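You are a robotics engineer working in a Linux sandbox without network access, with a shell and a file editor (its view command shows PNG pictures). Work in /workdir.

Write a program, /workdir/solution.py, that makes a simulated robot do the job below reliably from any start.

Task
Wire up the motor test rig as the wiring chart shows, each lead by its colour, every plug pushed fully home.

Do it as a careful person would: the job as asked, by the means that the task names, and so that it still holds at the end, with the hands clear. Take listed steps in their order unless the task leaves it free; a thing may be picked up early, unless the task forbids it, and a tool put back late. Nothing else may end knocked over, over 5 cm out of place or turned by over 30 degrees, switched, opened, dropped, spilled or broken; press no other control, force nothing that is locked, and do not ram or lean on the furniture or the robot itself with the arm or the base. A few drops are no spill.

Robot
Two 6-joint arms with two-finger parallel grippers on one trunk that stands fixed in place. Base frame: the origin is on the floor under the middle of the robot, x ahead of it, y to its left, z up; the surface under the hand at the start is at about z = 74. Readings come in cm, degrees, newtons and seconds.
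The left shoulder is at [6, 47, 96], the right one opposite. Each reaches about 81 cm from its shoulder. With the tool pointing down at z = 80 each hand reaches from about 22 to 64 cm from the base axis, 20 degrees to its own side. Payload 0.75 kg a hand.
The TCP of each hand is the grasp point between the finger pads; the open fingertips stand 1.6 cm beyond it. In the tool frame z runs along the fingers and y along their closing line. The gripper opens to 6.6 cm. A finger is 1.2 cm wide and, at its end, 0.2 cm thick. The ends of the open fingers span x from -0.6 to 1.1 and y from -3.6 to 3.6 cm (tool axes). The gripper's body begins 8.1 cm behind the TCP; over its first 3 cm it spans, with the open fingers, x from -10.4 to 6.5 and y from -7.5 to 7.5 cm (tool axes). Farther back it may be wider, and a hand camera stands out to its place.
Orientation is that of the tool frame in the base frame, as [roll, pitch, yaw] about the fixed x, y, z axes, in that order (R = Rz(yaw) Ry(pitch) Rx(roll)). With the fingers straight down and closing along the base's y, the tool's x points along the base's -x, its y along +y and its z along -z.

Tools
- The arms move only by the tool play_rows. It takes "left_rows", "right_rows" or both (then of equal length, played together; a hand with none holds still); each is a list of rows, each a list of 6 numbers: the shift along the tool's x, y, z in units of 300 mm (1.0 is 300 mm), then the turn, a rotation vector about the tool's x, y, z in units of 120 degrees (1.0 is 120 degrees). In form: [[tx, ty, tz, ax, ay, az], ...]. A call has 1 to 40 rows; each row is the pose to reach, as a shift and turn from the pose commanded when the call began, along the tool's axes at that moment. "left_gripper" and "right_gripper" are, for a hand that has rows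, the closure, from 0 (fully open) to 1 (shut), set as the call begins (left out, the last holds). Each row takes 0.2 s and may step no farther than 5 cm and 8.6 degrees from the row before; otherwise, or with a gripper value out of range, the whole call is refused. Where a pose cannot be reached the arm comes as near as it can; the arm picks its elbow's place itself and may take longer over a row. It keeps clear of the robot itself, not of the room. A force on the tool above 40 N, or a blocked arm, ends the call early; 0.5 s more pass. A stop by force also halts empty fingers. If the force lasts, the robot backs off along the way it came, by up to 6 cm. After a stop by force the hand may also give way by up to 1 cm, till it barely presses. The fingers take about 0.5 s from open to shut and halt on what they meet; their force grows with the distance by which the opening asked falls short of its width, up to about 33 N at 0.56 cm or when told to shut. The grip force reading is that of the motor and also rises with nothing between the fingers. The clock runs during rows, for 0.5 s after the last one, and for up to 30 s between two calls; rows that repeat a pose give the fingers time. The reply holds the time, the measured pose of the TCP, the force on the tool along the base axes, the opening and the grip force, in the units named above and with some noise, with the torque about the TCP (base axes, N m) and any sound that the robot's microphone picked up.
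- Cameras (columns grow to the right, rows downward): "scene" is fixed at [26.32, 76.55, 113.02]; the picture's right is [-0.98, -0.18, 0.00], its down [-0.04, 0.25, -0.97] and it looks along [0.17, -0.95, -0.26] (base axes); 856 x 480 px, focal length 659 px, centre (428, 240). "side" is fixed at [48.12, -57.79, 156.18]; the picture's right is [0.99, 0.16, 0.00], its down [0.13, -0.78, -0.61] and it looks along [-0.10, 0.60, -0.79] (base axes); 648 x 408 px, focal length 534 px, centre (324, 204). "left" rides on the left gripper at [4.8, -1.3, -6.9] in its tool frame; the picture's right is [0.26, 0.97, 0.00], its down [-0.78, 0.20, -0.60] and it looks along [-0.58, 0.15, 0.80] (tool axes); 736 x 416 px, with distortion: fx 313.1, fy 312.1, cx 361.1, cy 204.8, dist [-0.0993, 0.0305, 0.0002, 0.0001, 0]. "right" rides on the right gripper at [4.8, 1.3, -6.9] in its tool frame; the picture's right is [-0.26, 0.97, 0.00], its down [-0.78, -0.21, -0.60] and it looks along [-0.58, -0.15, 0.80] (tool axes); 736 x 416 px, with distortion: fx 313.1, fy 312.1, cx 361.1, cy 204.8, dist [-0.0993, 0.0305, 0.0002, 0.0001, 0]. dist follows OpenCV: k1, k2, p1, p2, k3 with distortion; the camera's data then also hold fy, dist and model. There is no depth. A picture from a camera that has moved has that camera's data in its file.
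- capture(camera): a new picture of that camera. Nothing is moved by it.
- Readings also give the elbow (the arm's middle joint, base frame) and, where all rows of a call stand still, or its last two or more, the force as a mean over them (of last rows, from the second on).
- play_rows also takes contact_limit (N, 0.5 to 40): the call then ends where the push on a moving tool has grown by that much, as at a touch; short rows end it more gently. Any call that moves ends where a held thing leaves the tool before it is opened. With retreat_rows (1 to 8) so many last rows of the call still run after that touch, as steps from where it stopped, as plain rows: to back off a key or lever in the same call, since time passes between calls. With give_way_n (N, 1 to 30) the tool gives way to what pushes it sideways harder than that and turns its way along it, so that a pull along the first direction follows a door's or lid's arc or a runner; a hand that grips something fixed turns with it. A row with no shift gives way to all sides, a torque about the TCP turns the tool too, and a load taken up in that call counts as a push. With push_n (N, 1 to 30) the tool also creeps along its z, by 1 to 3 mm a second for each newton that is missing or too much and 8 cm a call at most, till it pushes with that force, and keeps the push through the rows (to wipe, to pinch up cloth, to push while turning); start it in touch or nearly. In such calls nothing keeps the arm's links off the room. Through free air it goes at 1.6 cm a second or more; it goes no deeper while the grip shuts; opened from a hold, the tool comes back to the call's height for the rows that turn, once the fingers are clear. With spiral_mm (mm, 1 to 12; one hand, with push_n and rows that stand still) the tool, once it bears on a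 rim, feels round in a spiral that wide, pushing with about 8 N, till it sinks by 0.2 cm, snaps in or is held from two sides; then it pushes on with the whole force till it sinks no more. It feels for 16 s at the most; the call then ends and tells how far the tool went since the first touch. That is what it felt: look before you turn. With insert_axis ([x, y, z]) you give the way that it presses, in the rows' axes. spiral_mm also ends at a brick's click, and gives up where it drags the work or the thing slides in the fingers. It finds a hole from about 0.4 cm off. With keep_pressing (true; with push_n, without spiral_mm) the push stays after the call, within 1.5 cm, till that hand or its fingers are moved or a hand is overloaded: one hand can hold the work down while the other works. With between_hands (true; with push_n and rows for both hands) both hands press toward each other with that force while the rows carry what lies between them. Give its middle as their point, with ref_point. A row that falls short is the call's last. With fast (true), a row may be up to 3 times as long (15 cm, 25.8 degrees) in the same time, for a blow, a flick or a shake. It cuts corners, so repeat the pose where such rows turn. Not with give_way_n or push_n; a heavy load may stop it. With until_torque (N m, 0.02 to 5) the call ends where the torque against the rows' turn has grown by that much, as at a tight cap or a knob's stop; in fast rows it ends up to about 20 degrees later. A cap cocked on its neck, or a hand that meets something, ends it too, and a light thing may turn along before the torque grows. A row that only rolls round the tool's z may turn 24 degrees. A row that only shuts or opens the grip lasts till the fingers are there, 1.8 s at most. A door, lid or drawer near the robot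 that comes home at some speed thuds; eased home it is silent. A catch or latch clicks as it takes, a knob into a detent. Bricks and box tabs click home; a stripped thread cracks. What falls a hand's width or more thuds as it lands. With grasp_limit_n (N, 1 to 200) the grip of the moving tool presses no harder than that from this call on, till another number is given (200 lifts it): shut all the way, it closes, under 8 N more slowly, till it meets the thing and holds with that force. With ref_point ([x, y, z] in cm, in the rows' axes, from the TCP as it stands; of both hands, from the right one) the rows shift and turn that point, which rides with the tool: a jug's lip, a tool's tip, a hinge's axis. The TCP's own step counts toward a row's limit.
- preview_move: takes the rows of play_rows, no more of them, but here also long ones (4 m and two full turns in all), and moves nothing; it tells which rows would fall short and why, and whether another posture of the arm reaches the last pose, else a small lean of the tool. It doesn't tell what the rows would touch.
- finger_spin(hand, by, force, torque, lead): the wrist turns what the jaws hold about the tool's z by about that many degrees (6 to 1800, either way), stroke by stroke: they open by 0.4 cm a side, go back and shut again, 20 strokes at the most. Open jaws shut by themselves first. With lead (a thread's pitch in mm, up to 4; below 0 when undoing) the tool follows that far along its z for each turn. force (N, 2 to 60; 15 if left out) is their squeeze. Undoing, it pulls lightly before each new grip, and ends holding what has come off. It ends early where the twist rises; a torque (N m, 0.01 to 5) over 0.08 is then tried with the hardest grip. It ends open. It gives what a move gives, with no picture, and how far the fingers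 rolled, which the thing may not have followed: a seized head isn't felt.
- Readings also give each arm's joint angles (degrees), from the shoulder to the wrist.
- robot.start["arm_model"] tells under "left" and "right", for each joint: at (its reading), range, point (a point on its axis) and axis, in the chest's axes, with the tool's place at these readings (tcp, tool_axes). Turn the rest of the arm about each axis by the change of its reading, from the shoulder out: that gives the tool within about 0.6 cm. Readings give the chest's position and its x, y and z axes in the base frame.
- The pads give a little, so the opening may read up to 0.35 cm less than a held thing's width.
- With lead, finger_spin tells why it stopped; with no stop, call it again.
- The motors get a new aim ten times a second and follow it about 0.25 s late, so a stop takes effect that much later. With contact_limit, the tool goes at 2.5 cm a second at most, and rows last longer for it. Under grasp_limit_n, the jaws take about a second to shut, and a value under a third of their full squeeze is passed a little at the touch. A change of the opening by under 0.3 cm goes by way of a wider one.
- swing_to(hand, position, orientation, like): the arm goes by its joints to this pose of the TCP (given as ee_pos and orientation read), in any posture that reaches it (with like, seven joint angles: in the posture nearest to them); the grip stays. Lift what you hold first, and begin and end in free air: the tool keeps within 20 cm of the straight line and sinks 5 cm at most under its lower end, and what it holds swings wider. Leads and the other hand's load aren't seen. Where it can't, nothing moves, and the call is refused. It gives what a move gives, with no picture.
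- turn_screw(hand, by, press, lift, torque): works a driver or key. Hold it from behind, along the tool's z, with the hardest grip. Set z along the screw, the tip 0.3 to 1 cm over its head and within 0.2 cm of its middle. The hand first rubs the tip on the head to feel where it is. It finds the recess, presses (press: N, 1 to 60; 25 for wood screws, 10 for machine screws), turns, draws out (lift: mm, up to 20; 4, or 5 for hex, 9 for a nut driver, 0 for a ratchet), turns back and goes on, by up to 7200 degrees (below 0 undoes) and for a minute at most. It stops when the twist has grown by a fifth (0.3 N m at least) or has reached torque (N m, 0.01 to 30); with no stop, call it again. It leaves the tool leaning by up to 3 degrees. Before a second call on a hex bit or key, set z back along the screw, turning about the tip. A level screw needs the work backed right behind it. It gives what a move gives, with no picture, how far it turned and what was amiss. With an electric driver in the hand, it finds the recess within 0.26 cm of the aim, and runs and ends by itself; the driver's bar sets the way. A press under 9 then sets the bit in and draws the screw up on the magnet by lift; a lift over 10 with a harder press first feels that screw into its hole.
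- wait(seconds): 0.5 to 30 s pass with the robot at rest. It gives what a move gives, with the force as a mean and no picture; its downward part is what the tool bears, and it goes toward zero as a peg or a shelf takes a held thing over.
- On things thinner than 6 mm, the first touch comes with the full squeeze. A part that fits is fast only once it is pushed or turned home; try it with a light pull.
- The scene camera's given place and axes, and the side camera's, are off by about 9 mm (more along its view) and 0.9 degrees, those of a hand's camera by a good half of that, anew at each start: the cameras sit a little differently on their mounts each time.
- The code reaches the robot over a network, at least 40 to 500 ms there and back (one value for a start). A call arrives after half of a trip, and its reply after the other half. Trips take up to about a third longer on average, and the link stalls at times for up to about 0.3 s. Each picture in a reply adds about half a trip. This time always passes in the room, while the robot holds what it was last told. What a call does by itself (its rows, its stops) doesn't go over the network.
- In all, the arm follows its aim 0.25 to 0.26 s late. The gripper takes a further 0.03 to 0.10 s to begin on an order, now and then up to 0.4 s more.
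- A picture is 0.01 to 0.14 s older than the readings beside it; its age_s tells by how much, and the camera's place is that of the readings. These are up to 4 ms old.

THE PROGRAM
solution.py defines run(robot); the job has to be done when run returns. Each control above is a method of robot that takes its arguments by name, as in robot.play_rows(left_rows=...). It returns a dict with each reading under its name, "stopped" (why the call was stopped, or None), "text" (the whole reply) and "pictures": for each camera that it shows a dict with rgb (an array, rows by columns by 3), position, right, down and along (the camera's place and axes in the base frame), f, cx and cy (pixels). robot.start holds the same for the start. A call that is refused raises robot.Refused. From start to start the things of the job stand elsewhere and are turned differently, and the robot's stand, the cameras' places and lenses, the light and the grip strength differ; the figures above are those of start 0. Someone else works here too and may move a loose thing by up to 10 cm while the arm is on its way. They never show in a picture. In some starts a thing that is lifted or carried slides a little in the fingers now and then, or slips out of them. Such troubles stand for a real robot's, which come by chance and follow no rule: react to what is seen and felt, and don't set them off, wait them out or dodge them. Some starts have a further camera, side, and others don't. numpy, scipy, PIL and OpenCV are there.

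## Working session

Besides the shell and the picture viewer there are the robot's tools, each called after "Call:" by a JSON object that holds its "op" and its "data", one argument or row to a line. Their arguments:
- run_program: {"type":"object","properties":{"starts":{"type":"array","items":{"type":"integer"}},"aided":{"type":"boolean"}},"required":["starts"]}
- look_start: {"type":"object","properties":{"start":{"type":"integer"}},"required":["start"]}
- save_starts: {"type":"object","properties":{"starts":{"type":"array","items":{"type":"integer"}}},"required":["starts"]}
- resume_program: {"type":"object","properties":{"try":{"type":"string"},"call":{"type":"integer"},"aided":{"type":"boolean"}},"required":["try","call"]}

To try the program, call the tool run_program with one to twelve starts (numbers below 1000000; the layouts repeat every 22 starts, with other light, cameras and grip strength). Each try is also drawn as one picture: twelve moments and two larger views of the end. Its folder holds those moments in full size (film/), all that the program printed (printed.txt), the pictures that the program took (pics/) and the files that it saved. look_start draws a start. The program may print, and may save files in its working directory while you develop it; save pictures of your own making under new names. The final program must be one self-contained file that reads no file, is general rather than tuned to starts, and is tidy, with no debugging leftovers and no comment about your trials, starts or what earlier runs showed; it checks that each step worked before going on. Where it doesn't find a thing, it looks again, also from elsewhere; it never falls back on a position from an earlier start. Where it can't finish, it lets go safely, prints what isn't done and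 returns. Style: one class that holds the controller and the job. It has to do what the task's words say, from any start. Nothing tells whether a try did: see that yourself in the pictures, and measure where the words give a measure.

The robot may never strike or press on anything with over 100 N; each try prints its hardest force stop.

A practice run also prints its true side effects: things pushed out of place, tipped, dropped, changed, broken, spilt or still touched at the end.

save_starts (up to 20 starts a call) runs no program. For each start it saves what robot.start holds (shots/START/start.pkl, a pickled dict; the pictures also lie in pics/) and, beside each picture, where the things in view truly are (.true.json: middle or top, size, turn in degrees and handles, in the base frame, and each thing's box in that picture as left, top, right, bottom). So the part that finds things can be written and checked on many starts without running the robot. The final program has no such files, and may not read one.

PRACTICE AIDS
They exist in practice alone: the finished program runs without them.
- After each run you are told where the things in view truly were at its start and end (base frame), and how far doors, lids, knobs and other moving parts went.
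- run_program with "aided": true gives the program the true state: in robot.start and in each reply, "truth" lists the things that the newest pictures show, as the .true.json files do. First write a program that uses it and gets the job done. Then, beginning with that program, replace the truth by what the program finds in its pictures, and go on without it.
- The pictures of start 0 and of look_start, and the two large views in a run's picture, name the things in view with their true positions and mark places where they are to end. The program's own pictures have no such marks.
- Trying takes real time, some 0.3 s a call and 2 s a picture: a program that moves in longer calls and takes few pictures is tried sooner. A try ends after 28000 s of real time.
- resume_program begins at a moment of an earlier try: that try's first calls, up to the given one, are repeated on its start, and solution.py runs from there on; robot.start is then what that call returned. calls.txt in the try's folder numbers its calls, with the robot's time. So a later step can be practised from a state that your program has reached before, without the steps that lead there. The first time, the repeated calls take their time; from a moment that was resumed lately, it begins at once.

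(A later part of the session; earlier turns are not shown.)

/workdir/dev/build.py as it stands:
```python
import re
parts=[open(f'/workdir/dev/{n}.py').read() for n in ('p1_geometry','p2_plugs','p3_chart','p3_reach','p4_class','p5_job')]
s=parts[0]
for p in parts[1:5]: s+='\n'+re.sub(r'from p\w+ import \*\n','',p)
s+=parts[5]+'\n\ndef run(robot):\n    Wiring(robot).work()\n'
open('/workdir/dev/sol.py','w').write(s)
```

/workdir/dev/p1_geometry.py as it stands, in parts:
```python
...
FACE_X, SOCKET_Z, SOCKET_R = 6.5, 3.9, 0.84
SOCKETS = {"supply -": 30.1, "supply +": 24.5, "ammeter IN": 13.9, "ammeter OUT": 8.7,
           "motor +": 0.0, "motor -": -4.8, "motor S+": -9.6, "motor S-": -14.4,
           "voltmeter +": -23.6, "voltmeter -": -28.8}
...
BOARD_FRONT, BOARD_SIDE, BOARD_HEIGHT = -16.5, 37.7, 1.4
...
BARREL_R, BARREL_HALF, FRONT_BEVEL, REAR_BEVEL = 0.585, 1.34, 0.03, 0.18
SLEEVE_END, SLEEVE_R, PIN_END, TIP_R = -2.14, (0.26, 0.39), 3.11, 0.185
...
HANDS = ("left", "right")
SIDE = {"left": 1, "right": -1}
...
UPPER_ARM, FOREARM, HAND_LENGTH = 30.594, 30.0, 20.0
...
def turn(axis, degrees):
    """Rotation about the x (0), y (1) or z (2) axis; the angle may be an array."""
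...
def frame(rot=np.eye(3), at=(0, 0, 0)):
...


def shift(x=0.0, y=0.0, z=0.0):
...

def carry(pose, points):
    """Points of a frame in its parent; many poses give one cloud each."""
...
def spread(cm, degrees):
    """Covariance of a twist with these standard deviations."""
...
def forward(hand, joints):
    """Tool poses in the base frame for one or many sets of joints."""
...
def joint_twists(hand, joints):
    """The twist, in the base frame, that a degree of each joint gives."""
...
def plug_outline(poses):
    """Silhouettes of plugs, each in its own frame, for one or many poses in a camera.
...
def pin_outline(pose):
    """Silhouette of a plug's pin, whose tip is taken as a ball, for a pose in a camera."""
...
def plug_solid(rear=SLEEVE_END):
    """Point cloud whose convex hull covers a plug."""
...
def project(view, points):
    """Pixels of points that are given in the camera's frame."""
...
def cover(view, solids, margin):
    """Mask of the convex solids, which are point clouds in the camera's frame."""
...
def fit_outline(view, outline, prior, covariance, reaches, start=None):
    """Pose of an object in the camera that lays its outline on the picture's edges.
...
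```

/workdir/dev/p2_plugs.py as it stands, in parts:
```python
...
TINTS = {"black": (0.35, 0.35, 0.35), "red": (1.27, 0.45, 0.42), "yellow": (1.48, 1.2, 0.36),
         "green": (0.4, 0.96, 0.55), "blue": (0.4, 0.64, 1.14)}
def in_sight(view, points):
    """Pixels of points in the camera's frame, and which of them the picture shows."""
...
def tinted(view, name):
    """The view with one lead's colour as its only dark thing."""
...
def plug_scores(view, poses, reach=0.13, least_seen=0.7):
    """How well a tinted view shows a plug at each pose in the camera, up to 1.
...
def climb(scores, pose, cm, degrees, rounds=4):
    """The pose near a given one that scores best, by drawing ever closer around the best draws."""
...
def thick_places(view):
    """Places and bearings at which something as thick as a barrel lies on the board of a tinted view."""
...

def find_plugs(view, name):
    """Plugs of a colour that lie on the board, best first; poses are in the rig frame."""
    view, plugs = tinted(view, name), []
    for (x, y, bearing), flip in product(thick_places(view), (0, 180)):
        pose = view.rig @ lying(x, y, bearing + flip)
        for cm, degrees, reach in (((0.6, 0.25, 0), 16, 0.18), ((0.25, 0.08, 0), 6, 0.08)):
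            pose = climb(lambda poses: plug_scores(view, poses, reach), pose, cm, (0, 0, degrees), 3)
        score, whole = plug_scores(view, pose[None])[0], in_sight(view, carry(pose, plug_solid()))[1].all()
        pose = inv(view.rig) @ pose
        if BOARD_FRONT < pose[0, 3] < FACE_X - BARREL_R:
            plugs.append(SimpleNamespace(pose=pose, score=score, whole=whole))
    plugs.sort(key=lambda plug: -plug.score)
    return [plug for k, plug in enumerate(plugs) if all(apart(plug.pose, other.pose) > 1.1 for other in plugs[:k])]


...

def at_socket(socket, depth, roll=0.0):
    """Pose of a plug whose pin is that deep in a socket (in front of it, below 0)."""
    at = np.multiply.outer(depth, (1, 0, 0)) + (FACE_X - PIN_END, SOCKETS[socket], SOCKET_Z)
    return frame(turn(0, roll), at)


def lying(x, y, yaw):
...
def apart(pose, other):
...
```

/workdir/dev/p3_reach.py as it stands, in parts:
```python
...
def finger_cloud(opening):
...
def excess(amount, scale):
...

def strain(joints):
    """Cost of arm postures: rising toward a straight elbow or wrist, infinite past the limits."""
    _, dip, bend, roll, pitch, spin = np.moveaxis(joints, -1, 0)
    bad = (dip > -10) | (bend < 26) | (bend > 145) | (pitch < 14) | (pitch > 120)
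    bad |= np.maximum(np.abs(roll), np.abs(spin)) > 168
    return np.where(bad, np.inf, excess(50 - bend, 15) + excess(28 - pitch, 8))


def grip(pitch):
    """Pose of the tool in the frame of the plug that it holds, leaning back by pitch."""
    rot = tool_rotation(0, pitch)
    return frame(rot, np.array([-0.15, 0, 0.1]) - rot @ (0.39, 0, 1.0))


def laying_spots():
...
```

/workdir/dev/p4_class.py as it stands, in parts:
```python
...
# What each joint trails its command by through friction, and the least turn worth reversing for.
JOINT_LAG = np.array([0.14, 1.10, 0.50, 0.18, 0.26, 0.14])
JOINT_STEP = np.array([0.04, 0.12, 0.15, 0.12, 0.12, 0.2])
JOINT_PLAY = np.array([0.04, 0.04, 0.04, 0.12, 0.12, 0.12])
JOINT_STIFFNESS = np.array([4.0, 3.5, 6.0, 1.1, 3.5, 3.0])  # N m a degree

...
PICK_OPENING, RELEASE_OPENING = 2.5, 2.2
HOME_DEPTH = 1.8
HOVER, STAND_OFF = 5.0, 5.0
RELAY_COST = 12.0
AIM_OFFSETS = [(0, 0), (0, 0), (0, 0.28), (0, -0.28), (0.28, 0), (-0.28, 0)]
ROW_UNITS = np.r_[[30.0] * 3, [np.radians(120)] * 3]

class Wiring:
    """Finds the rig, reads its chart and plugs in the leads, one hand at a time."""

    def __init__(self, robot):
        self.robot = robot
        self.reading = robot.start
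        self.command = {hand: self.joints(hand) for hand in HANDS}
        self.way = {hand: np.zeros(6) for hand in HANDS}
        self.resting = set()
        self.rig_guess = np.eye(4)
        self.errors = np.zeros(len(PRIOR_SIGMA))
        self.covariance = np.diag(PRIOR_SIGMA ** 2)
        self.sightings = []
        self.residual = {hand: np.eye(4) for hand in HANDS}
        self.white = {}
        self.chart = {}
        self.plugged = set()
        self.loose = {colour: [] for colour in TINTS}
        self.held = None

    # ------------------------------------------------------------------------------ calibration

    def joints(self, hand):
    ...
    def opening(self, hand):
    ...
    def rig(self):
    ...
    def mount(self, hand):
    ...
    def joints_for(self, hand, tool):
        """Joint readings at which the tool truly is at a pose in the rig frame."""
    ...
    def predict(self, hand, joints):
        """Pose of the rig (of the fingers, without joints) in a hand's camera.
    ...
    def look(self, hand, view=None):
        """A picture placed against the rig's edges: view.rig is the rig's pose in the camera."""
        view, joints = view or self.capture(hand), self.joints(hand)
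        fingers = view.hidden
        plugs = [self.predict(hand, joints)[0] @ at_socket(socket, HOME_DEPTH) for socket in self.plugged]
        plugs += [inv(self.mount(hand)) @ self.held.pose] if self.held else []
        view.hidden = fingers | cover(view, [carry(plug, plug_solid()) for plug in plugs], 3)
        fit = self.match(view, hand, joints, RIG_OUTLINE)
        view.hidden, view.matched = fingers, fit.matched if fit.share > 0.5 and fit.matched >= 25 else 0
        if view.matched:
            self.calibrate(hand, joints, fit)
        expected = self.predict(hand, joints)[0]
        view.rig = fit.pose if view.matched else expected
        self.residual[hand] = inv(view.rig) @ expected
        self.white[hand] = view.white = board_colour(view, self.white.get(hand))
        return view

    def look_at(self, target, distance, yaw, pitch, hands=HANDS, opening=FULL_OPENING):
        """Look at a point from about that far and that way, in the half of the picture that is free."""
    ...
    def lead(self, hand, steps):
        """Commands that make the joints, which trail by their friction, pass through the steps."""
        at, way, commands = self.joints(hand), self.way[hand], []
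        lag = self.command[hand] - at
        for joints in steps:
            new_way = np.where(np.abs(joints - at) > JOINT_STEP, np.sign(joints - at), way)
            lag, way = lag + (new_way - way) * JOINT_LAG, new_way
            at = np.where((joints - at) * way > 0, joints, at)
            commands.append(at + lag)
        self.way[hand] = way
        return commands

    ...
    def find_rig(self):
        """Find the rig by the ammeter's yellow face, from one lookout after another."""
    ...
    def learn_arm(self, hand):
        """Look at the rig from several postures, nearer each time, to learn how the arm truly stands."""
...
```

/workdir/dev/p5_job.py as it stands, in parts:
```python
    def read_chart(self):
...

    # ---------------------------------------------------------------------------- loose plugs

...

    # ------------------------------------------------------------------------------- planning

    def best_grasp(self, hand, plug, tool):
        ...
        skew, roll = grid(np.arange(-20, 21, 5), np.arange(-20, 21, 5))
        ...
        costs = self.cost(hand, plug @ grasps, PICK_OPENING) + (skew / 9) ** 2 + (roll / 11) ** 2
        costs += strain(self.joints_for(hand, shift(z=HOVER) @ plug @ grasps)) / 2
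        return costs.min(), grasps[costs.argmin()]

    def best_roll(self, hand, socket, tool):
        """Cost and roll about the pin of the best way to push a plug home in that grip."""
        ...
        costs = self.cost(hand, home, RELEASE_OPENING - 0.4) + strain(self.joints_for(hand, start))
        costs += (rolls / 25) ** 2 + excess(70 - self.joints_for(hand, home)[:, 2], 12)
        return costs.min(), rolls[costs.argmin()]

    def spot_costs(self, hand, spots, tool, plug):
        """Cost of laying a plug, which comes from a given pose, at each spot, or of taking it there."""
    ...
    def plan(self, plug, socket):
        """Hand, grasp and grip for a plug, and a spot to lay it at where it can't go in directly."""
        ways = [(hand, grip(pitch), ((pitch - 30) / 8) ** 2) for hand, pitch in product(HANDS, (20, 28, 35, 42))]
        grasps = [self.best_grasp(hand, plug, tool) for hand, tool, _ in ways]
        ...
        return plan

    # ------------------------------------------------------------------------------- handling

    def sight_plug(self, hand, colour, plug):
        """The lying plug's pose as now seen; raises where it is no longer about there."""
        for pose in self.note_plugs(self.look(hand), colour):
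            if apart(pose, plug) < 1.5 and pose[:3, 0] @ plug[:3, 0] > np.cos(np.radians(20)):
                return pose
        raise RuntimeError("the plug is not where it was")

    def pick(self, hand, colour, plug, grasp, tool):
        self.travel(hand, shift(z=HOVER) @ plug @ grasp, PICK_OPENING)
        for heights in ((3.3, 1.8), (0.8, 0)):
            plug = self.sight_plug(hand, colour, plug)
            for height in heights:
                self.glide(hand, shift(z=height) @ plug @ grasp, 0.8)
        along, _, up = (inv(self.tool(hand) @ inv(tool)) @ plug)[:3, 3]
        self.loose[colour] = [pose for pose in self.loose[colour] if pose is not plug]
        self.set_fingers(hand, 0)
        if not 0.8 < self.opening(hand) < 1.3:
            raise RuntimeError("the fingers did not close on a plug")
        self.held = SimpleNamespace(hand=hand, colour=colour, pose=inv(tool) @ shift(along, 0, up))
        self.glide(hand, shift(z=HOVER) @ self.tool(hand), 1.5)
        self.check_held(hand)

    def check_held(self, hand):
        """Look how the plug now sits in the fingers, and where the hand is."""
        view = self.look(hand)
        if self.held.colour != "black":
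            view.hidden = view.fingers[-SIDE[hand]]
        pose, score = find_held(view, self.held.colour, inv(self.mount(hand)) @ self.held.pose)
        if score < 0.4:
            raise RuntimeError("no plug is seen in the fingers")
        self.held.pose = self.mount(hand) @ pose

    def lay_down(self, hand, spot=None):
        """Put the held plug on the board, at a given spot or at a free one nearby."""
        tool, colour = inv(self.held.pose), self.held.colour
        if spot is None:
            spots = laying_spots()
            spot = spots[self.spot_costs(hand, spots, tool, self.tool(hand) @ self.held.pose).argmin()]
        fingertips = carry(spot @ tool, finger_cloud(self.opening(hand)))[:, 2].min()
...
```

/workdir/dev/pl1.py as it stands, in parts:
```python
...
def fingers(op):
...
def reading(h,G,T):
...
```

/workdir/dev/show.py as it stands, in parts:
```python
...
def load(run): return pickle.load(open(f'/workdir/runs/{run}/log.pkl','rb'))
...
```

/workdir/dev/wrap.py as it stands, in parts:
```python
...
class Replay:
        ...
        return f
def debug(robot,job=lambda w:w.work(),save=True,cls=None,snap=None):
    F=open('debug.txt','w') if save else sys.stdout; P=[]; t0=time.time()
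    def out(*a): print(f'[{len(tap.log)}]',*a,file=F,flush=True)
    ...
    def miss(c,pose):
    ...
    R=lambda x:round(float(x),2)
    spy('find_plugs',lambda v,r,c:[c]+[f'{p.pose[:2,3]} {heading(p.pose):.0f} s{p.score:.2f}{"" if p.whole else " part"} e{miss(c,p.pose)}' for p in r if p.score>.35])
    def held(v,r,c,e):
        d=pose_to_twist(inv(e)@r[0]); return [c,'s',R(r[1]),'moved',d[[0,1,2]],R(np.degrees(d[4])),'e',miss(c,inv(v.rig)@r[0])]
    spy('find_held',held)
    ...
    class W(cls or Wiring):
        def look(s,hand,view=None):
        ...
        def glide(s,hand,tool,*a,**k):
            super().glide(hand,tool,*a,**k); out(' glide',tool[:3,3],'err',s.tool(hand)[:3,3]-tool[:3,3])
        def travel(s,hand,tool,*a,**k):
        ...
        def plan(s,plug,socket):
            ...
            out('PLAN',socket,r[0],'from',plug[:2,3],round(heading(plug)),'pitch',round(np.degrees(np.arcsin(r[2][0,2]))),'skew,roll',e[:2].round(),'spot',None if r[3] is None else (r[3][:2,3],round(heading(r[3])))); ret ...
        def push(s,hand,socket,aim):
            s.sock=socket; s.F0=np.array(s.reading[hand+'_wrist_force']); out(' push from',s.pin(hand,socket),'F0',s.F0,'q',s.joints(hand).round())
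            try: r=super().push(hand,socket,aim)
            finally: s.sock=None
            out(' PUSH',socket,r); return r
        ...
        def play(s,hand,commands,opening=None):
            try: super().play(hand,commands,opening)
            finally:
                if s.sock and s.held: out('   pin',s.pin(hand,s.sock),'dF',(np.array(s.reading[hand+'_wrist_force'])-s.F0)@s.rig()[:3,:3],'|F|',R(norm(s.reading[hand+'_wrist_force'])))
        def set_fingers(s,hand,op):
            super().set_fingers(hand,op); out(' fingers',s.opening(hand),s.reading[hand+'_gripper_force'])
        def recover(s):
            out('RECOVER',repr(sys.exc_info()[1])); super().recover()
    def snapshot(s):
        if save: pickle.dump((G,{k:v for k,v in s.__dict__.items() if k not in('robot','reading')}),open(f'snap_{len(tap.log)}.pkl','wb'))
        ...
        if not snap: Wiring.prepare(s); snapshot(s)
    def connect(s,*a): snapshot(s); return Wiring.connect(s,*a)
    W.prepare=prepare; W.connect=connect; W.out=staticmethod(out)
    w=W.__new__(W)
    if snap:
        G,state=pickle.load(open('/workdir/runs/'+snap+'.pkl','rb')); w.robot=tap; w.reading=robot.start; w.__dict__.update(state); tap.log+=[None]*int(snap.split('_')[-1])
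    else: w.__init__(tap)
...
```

```bash
cd /workdir; cp -r dev /tmp/dev_bak1; python3 - <<'E'
s=open('dev/p2_plugs.py').read()
a=s.index('def find_plugs'); b=s.index('def at_socket')
s=s[:a]+'''def fit_lying(view, pose):
    """The lying plug that a tinted view shows best near a pose; poses are in the rig frame."""
    pose = view.rig @ pose
    for cm, degrees, reach in (((0.6, 0.25, 0), 16, 0.18), ((0.25, 0.08, 0), 6, 0.08)):
        pose = climb(lambda poses: plug_scores(view, poses, reach), pose, cm, (0, 0, degrees), 3)
    return SimpleNamespace(pose=inv(view.rig) @ pose, score=plug_scores(view, pose[None])[0],
                           whole=in_sight(view, carry(pose, plug_solid()))[1].mean() > 0.9)


def find_plugs(view, name):
    """Plugs of a colour that lie on the board, best first."""
    view = tinted(view, name)
    plugs = [fit_lying(view, lying(x, y, bearing + flip))
             for (x, y, bearing), flip in product(thick_places(view), (0, 180))]
    plugs = [plug for plug in plugs if BOARD_FRONT < plug.pose[0, 3] < FACE_X - BARREL_R]
    plugs.sort(key=lambda plug: -plug.score)
    return [plug for k, plug in enumerate(plugs) if all(apart(plug.pose, other.pose) > 2 for other in plugs[:k])]


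def find_held(view, name, expected):
    """Pose in the camera, and score, of a gripped plug that may have slid from where it is expected."""
    tint, pose = tinted(view, name), expected
    for cm, degrees, reach in (((0.45, 0, 0.25), 10, 0.15), ((0.2, 0.02, 0.1), 4, 0.06)):
        pose = climb(lambda poses: plug_scores(tint, poses, reach, 0.35), pose, cm, (0, degrees, 0))
    ends = np.array([(-BARREL_HALF, 0, 0), (BARREL_HALF, 0, 0)])
    slid = norm(project(view, carry(pose, ends)) - project(view, carry(expected, ends)), axis=1).max() > 7
    prior, cm, degrees = (pose, 0.3, 6) if slid else (expected, 0.13, 2)
    fit = fit_outline(SimpleNamespace(**{**vars(view), "signal": view.colour, "ceiling": 0.5}),
                      lambda pose: np.vstack([plug_outline(pose), pin_outline(pose)]),
                      prior, spread((cm, 0.04, cm), (0.01, degrees, 0.5)), (4, 3, 3, 2, 2), pose)
    return fit.pose, plug_scores(tint, fit.pose[None], 0.13, 0.35)[0]


def find_seated(view, name, socket):
    """Depth of the pin, and score, of the plug that sticks in a socket."""
    view, pose = tinted(view, name), view.rig @ at_socket(socket, 1.5)
    for cm, degrees, reach in (((0.5, 0.05, 0.05), 1.5, 0.15), ((0.15, 0.03, 0.03), 1, 0.06)):
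        pose = climb(lambda poses: plug_scores(view, poses, reach), pose, cm, (0, degrees, degrees))
    return (inv(view.rig) @ pose)[0, 3] + PIN_END - FACE_X, plug_scores(view, pose[None])[0]


'''+s[b:]
open('dev/p2_plugs.py','w').write(s)

s=open('dev/p3_reach.py').read()
a=s.index('def strain'); b=s.index('def grip')
s=s[:a]+'''def strain(joints):
    """Cost of arm postures: rising toward a straight elbow or wrist, infinite past the limits."""
    _, dip, bend, roll, pitch, spin = np.moveaxis(joints, -1, 0)
    twist = np.maximum(np.abs(roll), np.abs(spin))
    bad = (dip > -7) | (bend < 20) | (bend > 145) | (pitch < 10) | (pitch > 120) | (twist > 168)
    return np.where(bad, np.inf, excess(55 - bend, 15) + excess(38 - bend, 3) + excess(28 - pitch, 8)
                    + excess(18 - pitch, 2) + excess(twist - 150, 8))


'''+s[b:]
open('dev/p3_reach.py','w').write(s)

s=open('dev/p4_class.py').read()
s=s.replace("JOINT_LAG = np.array([0.14, 1.10, 0.50, 0.18, 0.26, 0.14])","JOINT_LAG = np.array([0.14, 1.15, 0.47, 0.18, 0.24, 0.14])")
s=s.replace("JOINT_STIFFNESS =","JOINT_SAG = np.array([0, 0.03, 0, 0, 0, 0])  # degrees for each cm that the wrist stands out\nJOINT_STIFFNESS =")
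s=s.replace("""        at, way, commands = self.joints(hand), self.way[hand], []
        lag = self.command[hand] - at
""","""        at, way, commands = self.joints(hand), self.way[hand], []
        lag = self.command[hand] - at + sag(at)
""").replace("commands.append(at + lag)","commands.append(at + lag - sag(at))")
s=s.replace('''class Wiring:''','''def sag(joints):
    return JOINT_SAG * (UPPER_ARM * np.cos(np.radians(joints[1])) + FOREARM * np.cos(np.radians(joints[1] + joints[2])))


class Wiring:''')
s=s.replace("HOME_DEPTH = 1.8\n","HOME_DEPTH, LEAST_DEPTH = 1.77, 1.52\nPLUG_SCORE = 0.6\n")
s=s.replace("AIM_OFFSETS = [(0, 0), (0, 0), (0, 0.28), (0, -0.28), (0.28, 0), (-0.28, 0)]","AIM_OFFSETS = [(0, 0), (0, 0), (0, -0.25), (0, 0.25), (0.25, 0), (-0.25, 0)]")
s=s.replace("        self.plugged = set()\n","        self.plugged = {}\n")
s=s.replace("        self.held = None\n\n    # ---","        self.held = None\n        self.focus = np.eye(4)\n\n    # ---",1)
s=s.replace("""        plugs = [self.predict(hand, joints)[0] @ at_socket(socket, HOME_DEPTH) for socket in self.plugged]
""","""        plugs = [self.predict(hand, joints)[0] @ at_socket(*seated) for seated in self.plugged.items()]
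""")
open('dev/p4_class.py','w').write(s)

s=open('dev/p5_job.py').read()
a=s.index('    # ---------------------------------------------------------------------------- loose plugs'); b=s.index('    # ------------------------------------------------------------------------------- planning')
s=s[:a]+'''    # ------------------------------------------------------------------------------ loose plugs

    def note_plugs(self, view, colour):
        """Bring the list of a colour's loose plugs up to date; gives those that the picture shows."""
        count = len(set(self.chart[colour]) - set(self.plugged))
        seated = [carry(view.rig @ at_socket(*plug), plug_solid()) for plug in self.plugged.items()]
        view = SimpleNamespace(**{**vars(view), "hidden": view.hidden | cover(view, seated, 2)})
        found = [plug.pose for plug in find_plugs(view, colour) if plug.whole and plug.score > PLUG_SCORE][:count]
        unseen = [pose for pose in self.loose[colour] if all(apart(pose, new) > 2 for new in found)
                  and not (in_sight(view, carry(view.rig @ pose, plug_solid()))[1].all()
                           and apart(pose, inv(view.rig)) < 25)]
        self.loose[colour] = (found + unseen)[:count]
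        return found

    def forget(self, colour, plug):
        self.loose[colour] = [pose for pose in self.loose[colour] if apart(pose, plug) > 1]

    def survey(self, colours, x, y, distance, yaw=0):
        view = self.look_at((x, y, 0), distance, yaw, 8)
        for colour in colours if view else ():
            self.note_plugs(view, colour)

    def locate(self, colour):
        """The loose plug of a colour that lies nearest the instruments; searches where none is known."""
        wide = [(-7, y, 27, 0) for y in range(-27, 28, 9)]
        close = [(x, y, 19, yaw) for y in range(-30, 31, 12) for x, yaw in ((0, 0), (-11, -np.sign(y) * 50))]
        for spots in (wide, close):
            for spot in sorted(spots, key=lambda spot: norm(spot[:2] - self.focus[:2, 3])):
                if self.loose[colour]:
                    return max(self.loose[colour], key=lambda pose: pose[0, 3])
                self.survey([colour], *spot)
        raise RuntimeError(f"no loose {colour} plug was found")

'''+s[b:]
s=s.replace("costs += strain(self.joints_for(hand, shift(z=HOVER) @ plug @ grasps)) / 2","costs += strain(self.joints_for(hand, plug @ grasps @ shift(z=-HOVER))) / 2")
s=s.replace("""        costs += (rolls / 25) ** 2 + excess(70 - self.joints_for(hand, home)[:, 2], 12)
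""","""        costs += (rolls / 25) ** 2 + excess(60 - self.joints_for(hand, home)[:, 2], 12)
""")
s=s.replace("ways = [(hand, grip(pitch), ((pitch - 30) / 8) ** 2) for hand, pitch in product(HANDS, (20, 28, 35, 42))]","ways = [(hand, grip(pitch), ((pitch - 27) / 7) ** 2) for hand, pitch in product(HANDS, GRIP_PITCHES)]")
a=s.index('    # ------------------------------------------------------------------------------- handling')
s=s[:a]+'''    # ------------------------------------------------------------------------------- handling

    def pick(self, hand, colour, plug, grasp, tool):
        """Go down on a lying plug, looking at it twice on the way, and lift it."""
        self.focus = plug
        self.travel(hand, plug @ grasp @ shift(z=-HOVER), PICK_OPENING)
        self.forget(colour, plug)
        plug = next((pose for pose in self.note_plugs(self.look(hand), colour) if alike(pose, plug)), None)
        if plug is None:
            raise RuntimeError("the plug is not where it was")
        self.forget(colour, plug)
        self.approach(hand, plug @ grasp, (3.3, 1.9))
        seen = fit_lying(tinted(self.look(hand), colour), plug)
        if seen.score < 0.5 or not alike(seen.pose, plug):
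            raise RuntimeError("the plug is not between the fingers")
        self.approach(hand, seen.pose @ grasp, (0.8, 0))
        self.take(hand, colour, seen.pose, tool)
        self.glide(hand, shift(z=HOVER) @ self.tool(hand), 1.5)
        self.check_held(hand)

    def approach(self, hand, goal, distances):
        """Close in on a pose along the fingers, setting the aim right at each of these distances."""
        for distance in distances:
            self.glide(hand, goal @ shift(z=-distance), 0.8)
        if apart(self.tool(hand), goal @ shift(z=-distance)) > 0.25:
            self.glide(hand, goal @ shift(z=-distance))

    def take(self, hand, colour, plug, tool):
        """Shut the fingers on a plug; it comes to lie between them, about as in the grip that is meant."""
        along, _, up = (tool @ inv(self.tool(hand)) @ plug)[:3, 3]
        self.set_fingers(hand, 0)
        if not 0.8 < self.opening(hand) < 1.3:
            raise RuntimeError("the fingers did not close on a plug")
        self.held = SimpleNamespace(hand=hand, colour=colour, pose=inv(tool) @ shift(along, 0, up))

    def check_held(self, hand):
        """Look how the plug now sits in the fingers, and where the hand is."""
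        view = self.look(hand)
        if self.held.colour != "black":
            view.hidden = view.fingers[-SIDE[hand]]
        pose, score = find_held(view, self.held.colour, inv(self.mount(hand)) @ self.held.pose)
        if score < 0.5:
            raise RuntimeError("the plug is not seen to sit well in the fingers")
        self.held.pose = self.mount(hand) @ pose

    def lay_down(self, hand, spot=None):
        """Put the held plug on the board, at a given spot or at a free one nearby."""
        tool, colour = inv(self.held.pose), self.held.colour
        if spot is None:
            spots = laying_spots()
            spot = spots[self.spot_costs(hand, spots, tool, self.tool(hand) @ self.held.pose).argmin()]
        fingertips = carry(spot @ tool, finger_cloud(self.opening(hand)))[:, 2].min()
        goal = shift(z=max(0.15 - fingertips, 0.1)) @ spot @ tool
        self.travel(hand, shift(z=HOVER) @ goal)
        self.look(hand)
        for height in (2.5, 1.0, 0):
            self.glide(hand, shift(z=height) @ goal, 0.8)
        self.focus, self.loose[colour] = spot, [spot] + self.loose[colour][:1]
        self.note_plugs(self.let_go(hand), colour)

    def let_go(self, hand):
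        """Open the fingers, draw back along them and look."""
        self.held = None
        self.set_fingers(hand, RELEASE_OPENING)
        self.glide(hand, self.tool(hand) @ shift(z=-HOVER), 0.9)
        return self.look(hand)

    # ------------------------------------------------------------------------------- plugging

    def pin(self, hand, socket):
        """The held pin's tip against a socket's mouth: depth, to the left and up."""
        return carry(self.tool(hand) @ self.held.pose, np.array([PIN_END, 0, 0])) - (FACE_X, SOCKETS[socket], SOCKET_Z)

    def insert(self, hand, socket):
        """Bring the pin before the socket and push it in; after a miss, aim a little to one side."""
        stand_off = STAND_OFF
        for aside in AIM_OFFSETS:
            cost, roll = self.best_roll(hand, socket, inv(self.held.pose))
            if not np.isfinite(cost):
                break
            mouth = shift(0, *aside) @ at_socket(socket, 0, roll)
            self.travel(hand, shift(-stand_off) @ mouth @ inv(self.held.pose))
            for depths in ((-3.2, -2.1), (-1.4, -0.9), (-0.4,)):
                if depths[0] > -stand_off:
                    self.check_held(hand)
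                    self.advance(hand, mouth, depths)
            slack = self.slack(hand)
            if norm(self.pin(hand, socket)[1:] - aside) < 0.22:
                self.advance(hand, mouth, (0.1, 0.65))
            if self.pin(hand, socket)[0] > 0.4:
                self.advance(hand, shift(0, *self.pin(hand, socket)[1:]) @ at_socket(socket, 0, roll), (1.0,))
                return self.press_home(hand, socket, slack)
            stand_off = 2.2
            self.advance(hand, mouth, (-stand_off,))
        raise RuntimeError(f"the plug did not go into {socket}")

    def advance(self, hand, mouth, depths):
        for depth in depths:
            self.glide(hand, shift(depth) @ mouth @ inv(self.held.pose))

    def slack(self, hand):
        """How far the commands lie from the joints when these bear neither load nor friction."""
        return self.command[hand] - self.joints(hand) - self.way[hand] * JOINT_LAG

    def press_home(self, hand, socket, slack):
        """Press harder and harder until the plug snaps home, then let go and look how it sits.

        The hand twists about the pin as it presses, so that the wrist does the moving: the
        friction of the large joints would read as force and stop the arm.
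        """
        start, first = self.tool(hand) @ self.held.pose, self.pin(hand, socket)[0]

        def joints(ahead, twist):
            return self.joints_for(hand, shift(ahead) @ start @ frame(turn(0, twist * ahead)) @ inv(self.held.pose))

        twists = np.arange(-6.0, 6.1, 0.5)
        _, dips, bends = (joints(1, twists) - joints(0, 0)).T[:3]
        twist = twists[np.argmin(excess(dips, 0.3) + excess(-bends, 0.8) + (twists / 6) ** 2)]
        snapped, depth = False, first
        for newtons in (10, 16, 21, 26, 30, 33):
            goal = joints(min(depth + 0.35, HOME_DEPTH + 0.2) - first, twist)
            command = goal + slack + self.give(hand, goal, newtons)
            pressed = self.attempt(self.play, hand, [(self.command[hand] + command) / 2] + [command] * 3)
            if not self.held:
                raise RuntimeError("the plug was lost")
            snapped, depth = "snap" in str(self.reading.get("heard")), self.pin(hand, socket)[0]
            if snapped or not pressed or depth > HOME_DEPTH + 0.6:
                break
        self.play(hand, [self.joints(hand) + slack * pressed] * 3)
        self.way[hand] = np.zeros(6)
        self.plugged[socket] = HOME_DEPTH if snapped else first
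        self.inspect(socket, self.let_go(hand))

    def give(self, hand, joints, newtons):
        """By how much the soft joints give way when the pin presses with that force."""
        twists = np.degrees(joint_twists(hand, joints))
        pin = carry(forward(hand, joints) @ self.held.pose, np.array([PIN_END, 0, 0]))
        levers = (twists[:3].T + np.cross(twists[3:].T, pin)) @ self.rig()[:3, 0] / 100
        return newtons * levers / JOINT_STIFFNESS

    def colour_of(self, socket):
        return next(colour for colour, sockets in self.chart.items() if socket in sockets)

    def inspect(self, socket, view):
        """Measure how deep a socket's plug sits, in this picture or else in new ones; gives the last."""
        plug = at_socket(socket, HOME_DEPTH)
        for yaw in (0, -35, 35, None):
            if view and view.matched and apart(plug, inv(view.rig)) < 26:
                depth, score = find_seated(view, self.colour_of(socket), socket)
                if score > PLUG_SCORE:
                    self.plugged[socket] = depth
                    return view
            if yaw is not None:
                view = self.look_at(plug[:3, 3], 18, yaw, 12)
        print(f"No plug is seen in {socket}.")
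        self.focus = plug
        del self.plugged[socket]
        return view

    def push_again(self, socket):
        """Take hold of a plug that sticks in its socket but is not home, and press it in."""
        tools = [(hand, grip(pitch)) for hand, pitch in product(HANDS, GRIP_PITCHES[1:])]
        cost, roll, hand, tool = min((self.best_roll(hand, socket, tool) + (hand, tool) for hand, tool in tools),
                                     key=lambda option: option[0])
        if not np.isfinite(cost):
            raise RuntimeError(f"{socket} is out of reach")
        plug = at_socket(socket, self.plugged[socket], roll)
        self.travel(hand, plug @ tool @ shift(z=-HOVER), RELEASE_OPENING)
        for distances in ((3.3, 1.9), (0.8, 0)):
            self.look(hand)
            self.approach(hand, plug @ tool, distances)
        slack = self.slack(hand)
        self.take(hand, self.colour_of(socket), plug, tool)
        self.press_home(hand, socket, slack)

    # -------------------------------------------------------------------------------- the job

    def connect(self, colour):
        """Take one plug of a lead to a socket, or to a spot from where it can go there."""
        plug = self.locate(colour)
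        socket = min(set(self.chart[colour]) - set(self.plugged), key=lambda socket: SOCKETS[socket] * plug[1, 0])
        hand, grasp, tool, spot = self.plan(plug, socket)
        self.pick(hand, colour, plug, grasp, tool)
        if spot is None:
            self.insert(hand, socket)
        else:
            self.lay_down(hand, spot)

    def attempt(self, step, *arguments):
        """Take a step, and tell whether it went through."""
        try:
            step(*arguments)
            return True
        except (RuntimeError, self.robot.Refused) as problem:
            print(f"Setback: {problem}")
            return False

    def free_hands(self):
        """After a failed step: lay down what is held, and lift the hands off the work."""
        for hand in set(HANDS) - self.resting:
            if self.held:
                if (self.tool(hand) @ self.held.pose)[0, 3] + PIN_END > FACE_X - 1.5:
                    self.glide(hand, shift(-3.5) @ self.tool(hand))
                self.lay_down(hand)
            elif self.opening(hand) < 2 or self.tool(hand)[2, 3] < HOVER:
                self.focus = self.tool(hand)
                self.let_go(hand)

    def undone(self, sockets=SOCKETS):
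        return [socket for socket in sockets if self.plugged.get(socket, 0) < LEAST_DEPTH]

    def wire(self, colour):
        for _ in range(10):
            undone = self.undone(self.chart[colour])
            if not undone:
                return
            short = [socket for socket in undone if socket in self.plugged]
            if not (self.attempt(self.push_again, short[0]) if short else self.attempt(self.connect, colour)):
                any(self.attempt(self.free_hands) for _ in range(3))

    def prepare(self):
        self.find_rig()
        for hand in HANDS:
            self.learn_arm(hand)
        self.read_chart()
        self.survey(TINTS, -7, 0, 28)

    def urgency(self, colour):
        """Leads go first that lie near the instruments and, once in, stay clear of the middle."""
        inward = max([pose[0, 3] for pose in self.loose[colour]], default=BOARD_FRONT)
        return inward + abs(np.mean([SOCKETS[socket] for socket in self.chart[colour]])) / 10

    def check_sockets(self):
        view = None
        for socket in [socket for socket in SOCKETS if socket in self.plugged]:
            view = self.inspect(socket, view)

    def work(self):
        if self.attempt(self.prepare):
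            for _ in range(3):
                for colour in sorted(TINTS, key=self.urgency, reverse=True):
                    self.wire(colour)
                if self.attempt(self.check_sockets) and not self.undone():
                    break
            any(self.attempt(self.free_hands) for _ in range(3))
            for hand in set(HANDS) - self.resting:
                self.attempt(self.rest, hand)
        undone = self.undone()
        print(f"Not done: no plug is home in {', '.join(undone)}." if undone else "All ten plugs are home.")
'''
open('dev/p5_job.py','w').write(s)
s=open('dev/p4_class.py').read()
s=s.replace("RELAY_COST = 12.0","GRIP_PITCHES = (21, 27, 33, 39)\nRELAY_COST = 12.0")
open('dev/p4_class.py','w').write(s)
s=open('dev/p2_plugs.py').read()
s+='''

def alike(pose, other):
    return apart(pose, other) < 1.5 and pose[:3, 0] @ other[:3, 0] > np.cos(np.radians(20))
'''
open('dev/p2_plugs.py','w').write(s)

s=open('dev/wrap.py').read()
a=s.index("        def push(s"); b=s.index("        sock=None")
s=s[:a]+'''        def advance(s,hand,mouth,depths):
            s.sock=min(SOCKETS,key=lambda k:abs(SOCKETS[k]-mouth[1,3]))
            if depths[0]<0: s.F0=np.array(s.reading[hand+'_wrist_force'])
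            try: super().advance(hand,mouth,depths)
            finally: s.sock=None
        def press_home(s,hand,socket,slack):
            s.sock=socket; s.F0=np.zeros(3); out(' PRESS',socket,'from',s.pin(hand,socket),'q',s.joints(hand).round(1),'slack',slack)
            try: super().press_home(hand,socket,slack)
            finally: s.sock=None
        def attempt(s,step,*a):
            def f(*a):
                try: step(*a)
                except Exception as e: out('SETBACK',step.__name__,repr(e)[:150]); raise
            return super().attempt(f,*a)
        def push_again(s,socket): out('AGAIN',socket); super().push_again(socket)
'''+s[b:]
s=s.replace("""'|F|',R(norm(s.reading[hand+'_wrist_force'])))""","""'|F|',R(norm(s.reading[hand+'_wrist_force'])),'dq',s.joints(hand)-q0)""")
s=s.replace("            try: super().play(hand,commands,opening)","            q0=s.joints(hand)\n            try: super().play(hand,commands,opening)")
s=s.replace("""super().glide(hand,tool,*a,**k); out(' glide'""","""super().glide(hand,tool,*a,**k); (s.sock and s.held) or out(' glide'""")
a=s.index("        def recover(s)"); b=s.index("    def snapshot")
s=s[:a]+s[b:]
s=s.replace("""return [c,'s',R(r[1]),'moved',d[[0,1,2]],R(np.degrees(d[4])),'e',miss(c,inv(v.rig)@r[0])]""","""return [c,'s',R(r[1]),'moved',d[[0,1,2]],R(np.degrees(d[4])),'e',miss(c,inv(v.rig)@r[0]),'tilt',R(-np.degrees(np.arcsin((inv(v.rig)@r[0])[2,0]))),[90-t['tilt'] for t in tap.truth if t['name']==c+' plug' and G is not None and norm(carry(inv(G),np.array(t['centre']))-(inv(v.rig)@r[0])[:3,3])<2.5]]""")
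s=s.replace("""for p in r if p.score>.35])""","""for p in r if p.score>.45])""")
s=s.replace("state=pickle.load(open('/workdir/runs/'+snap+'.pkl','rb')); w.robot=tap; w.reading=robot.start; w.__dict__.update(state);","state=pickle.load(open('/workdir/runs/'+snap+'.pkl','rb')); w.robot=tap; w.reading=robot.start; w.focus=np.eye(4); w.__dict__.update(state); w.plugged=dict(w.plugged);")
s=s.replace("    def connect(s,*a): snapshot(s); return Wiring.connect(s,*a)","    def connect(s,*a):\n        snapshot(s)\n        if sum(1 for l in tap.log if l)>limit: raise SystemError('limit')\n        return Wiring.connect(s,*a)")
s=s.replace("cls=None,snap=None):","cls=None,snap=None,limit=600):")
open('dev/wrap.py','w').write(s)
E
python3 dev/build.py; cat > solution.py <<'E'
import sys; sys.path.insert(0,'/workdir/dev')
import wrap
def run(robot):
    wrap.debug(robot,snap='010_start0/snap_24',limit=110)
E
python3 -c "
import sys; sys.path.insert(0,'dev'); import wrap"
```

```text
(no output)
```

Call:
{"op": "resume_program", "data": {
  "try": "010_start0",
  "call": 24,
  "aided": true
}}

```text
start 0: the program ran to its end; ended at 244 s after 121 calls; force stops 0; side effects: none; picture: runs/012_start0/film.png
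truly, at the start (base frame, cm): red test lead middle [35.6, 10.3, 75.7]; red plug middle [33.8, -3.1, 76.0], turned 180.0 degrees; red plug middle [37.4, -3.1, 76.0], turned 1.0 degrees; yellow test lead middle [35.7, -27.1, 75.7]; yellow plug middle [33.8, -13.7, 76.0], turned 0.0 degrees; yellow plug middle [37.5, -13.7, 76.0], turned 180.0 degrees; black test lead middle [42.6, 13.4, 75.6]; black plug middle [40.8, -3.1, 76.0], turned 0.0 degrees; black plug middle [44.4, -3.0, 76.0], turned 0.0 degrees; green test lead middle [42.7, -27.0, 75.7]; green plug middle [40.8, -13.7, 76.0], turned 177.0 degrees; green plug middle [44.4, -13.7, 76.0], turned 180.0 degrees; blue test lead middle [49.7, -27.0, 75.7]; blue plug middle [47.8, -13.6, 76.0], turned 180.0 degrees; blue plug middle [51.4, -13.6, 76.0], turned 179.0 degrees; motor test rig middle [48.1, -8.3, 81.0], turned -90.0 degrees
truly, at the end (base frame, cm): red test lead middle [35.6, 10.3, 75.7]; red plug middle [33.9, -3.2, 76.0], turned 180.0 degrees; red plug middle [37.5, -3.1, 76.0], turned 179.0 degrees; yellow test lead middle [35.8, -27.2, 75.7]; yellow plug middle [34.0, -13.8, 76.0], turned 0.0 degrees; yellow plug middle [37.6, -13.7, 76.0], turned 9.0 degrees; black test lead middle [42.6, 13.3, 75.6]; black plug middle [40.9, -3.1, 76.0], turned 176.0 degrees; black plug middle [44.5, -3.1, 76.0], turned 1.0 degrees; green test lead middle [46.3, -29.5, 76.5]; green plug middle [40.9, -14.3, 76.0], turned -165.0 degrees; green plug middle [53.8, -32.3, 79.4], turned -74.0 degrees; blue test lead middle [49.2, -30.7, 77.7]; blue plug middle [53.9, -37.4, 79.4], turned -90.0 degrees; blue plug middle [53.9, -23.1, 79.4], turned 91.0 degrees; motor test rig middle [48.2, -8.4, 81.0],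 turned -90.0 degrees
Setback: the plug is not seen to sit well in the fingers
Setback: the plug is not where it was
Setback: the plug is not where it was
                                                               ~~~~~~~~~~~~^^^^^^^^^^^^^^^^^^^^^^
  File "/workdir/dev/wrap.py", line 81, in attempt
    return super().attempt(f,*a)
           ~~~~~~~~~~~~~~~^^^^^^
  File "/workdir/dev/sol.py", line 1274, in attempt
    step(*arguments)
    ~~~~^^^^^^^^^^^^
  File "/workdir/dev/wrap.py", line 79, in f
    try: step(*a)
         ~~~~^^^^
  File "/workdir/dev/wrap.py", line 97, in connect
    if sum(1 for l in tap.log if l)>limit: raise SystemError('limit')
                                           ^^^^^^^^^^^^^^^^^^^^^^^^^^
SystemError: limit

calls 145 clock 244.0 real 485
```

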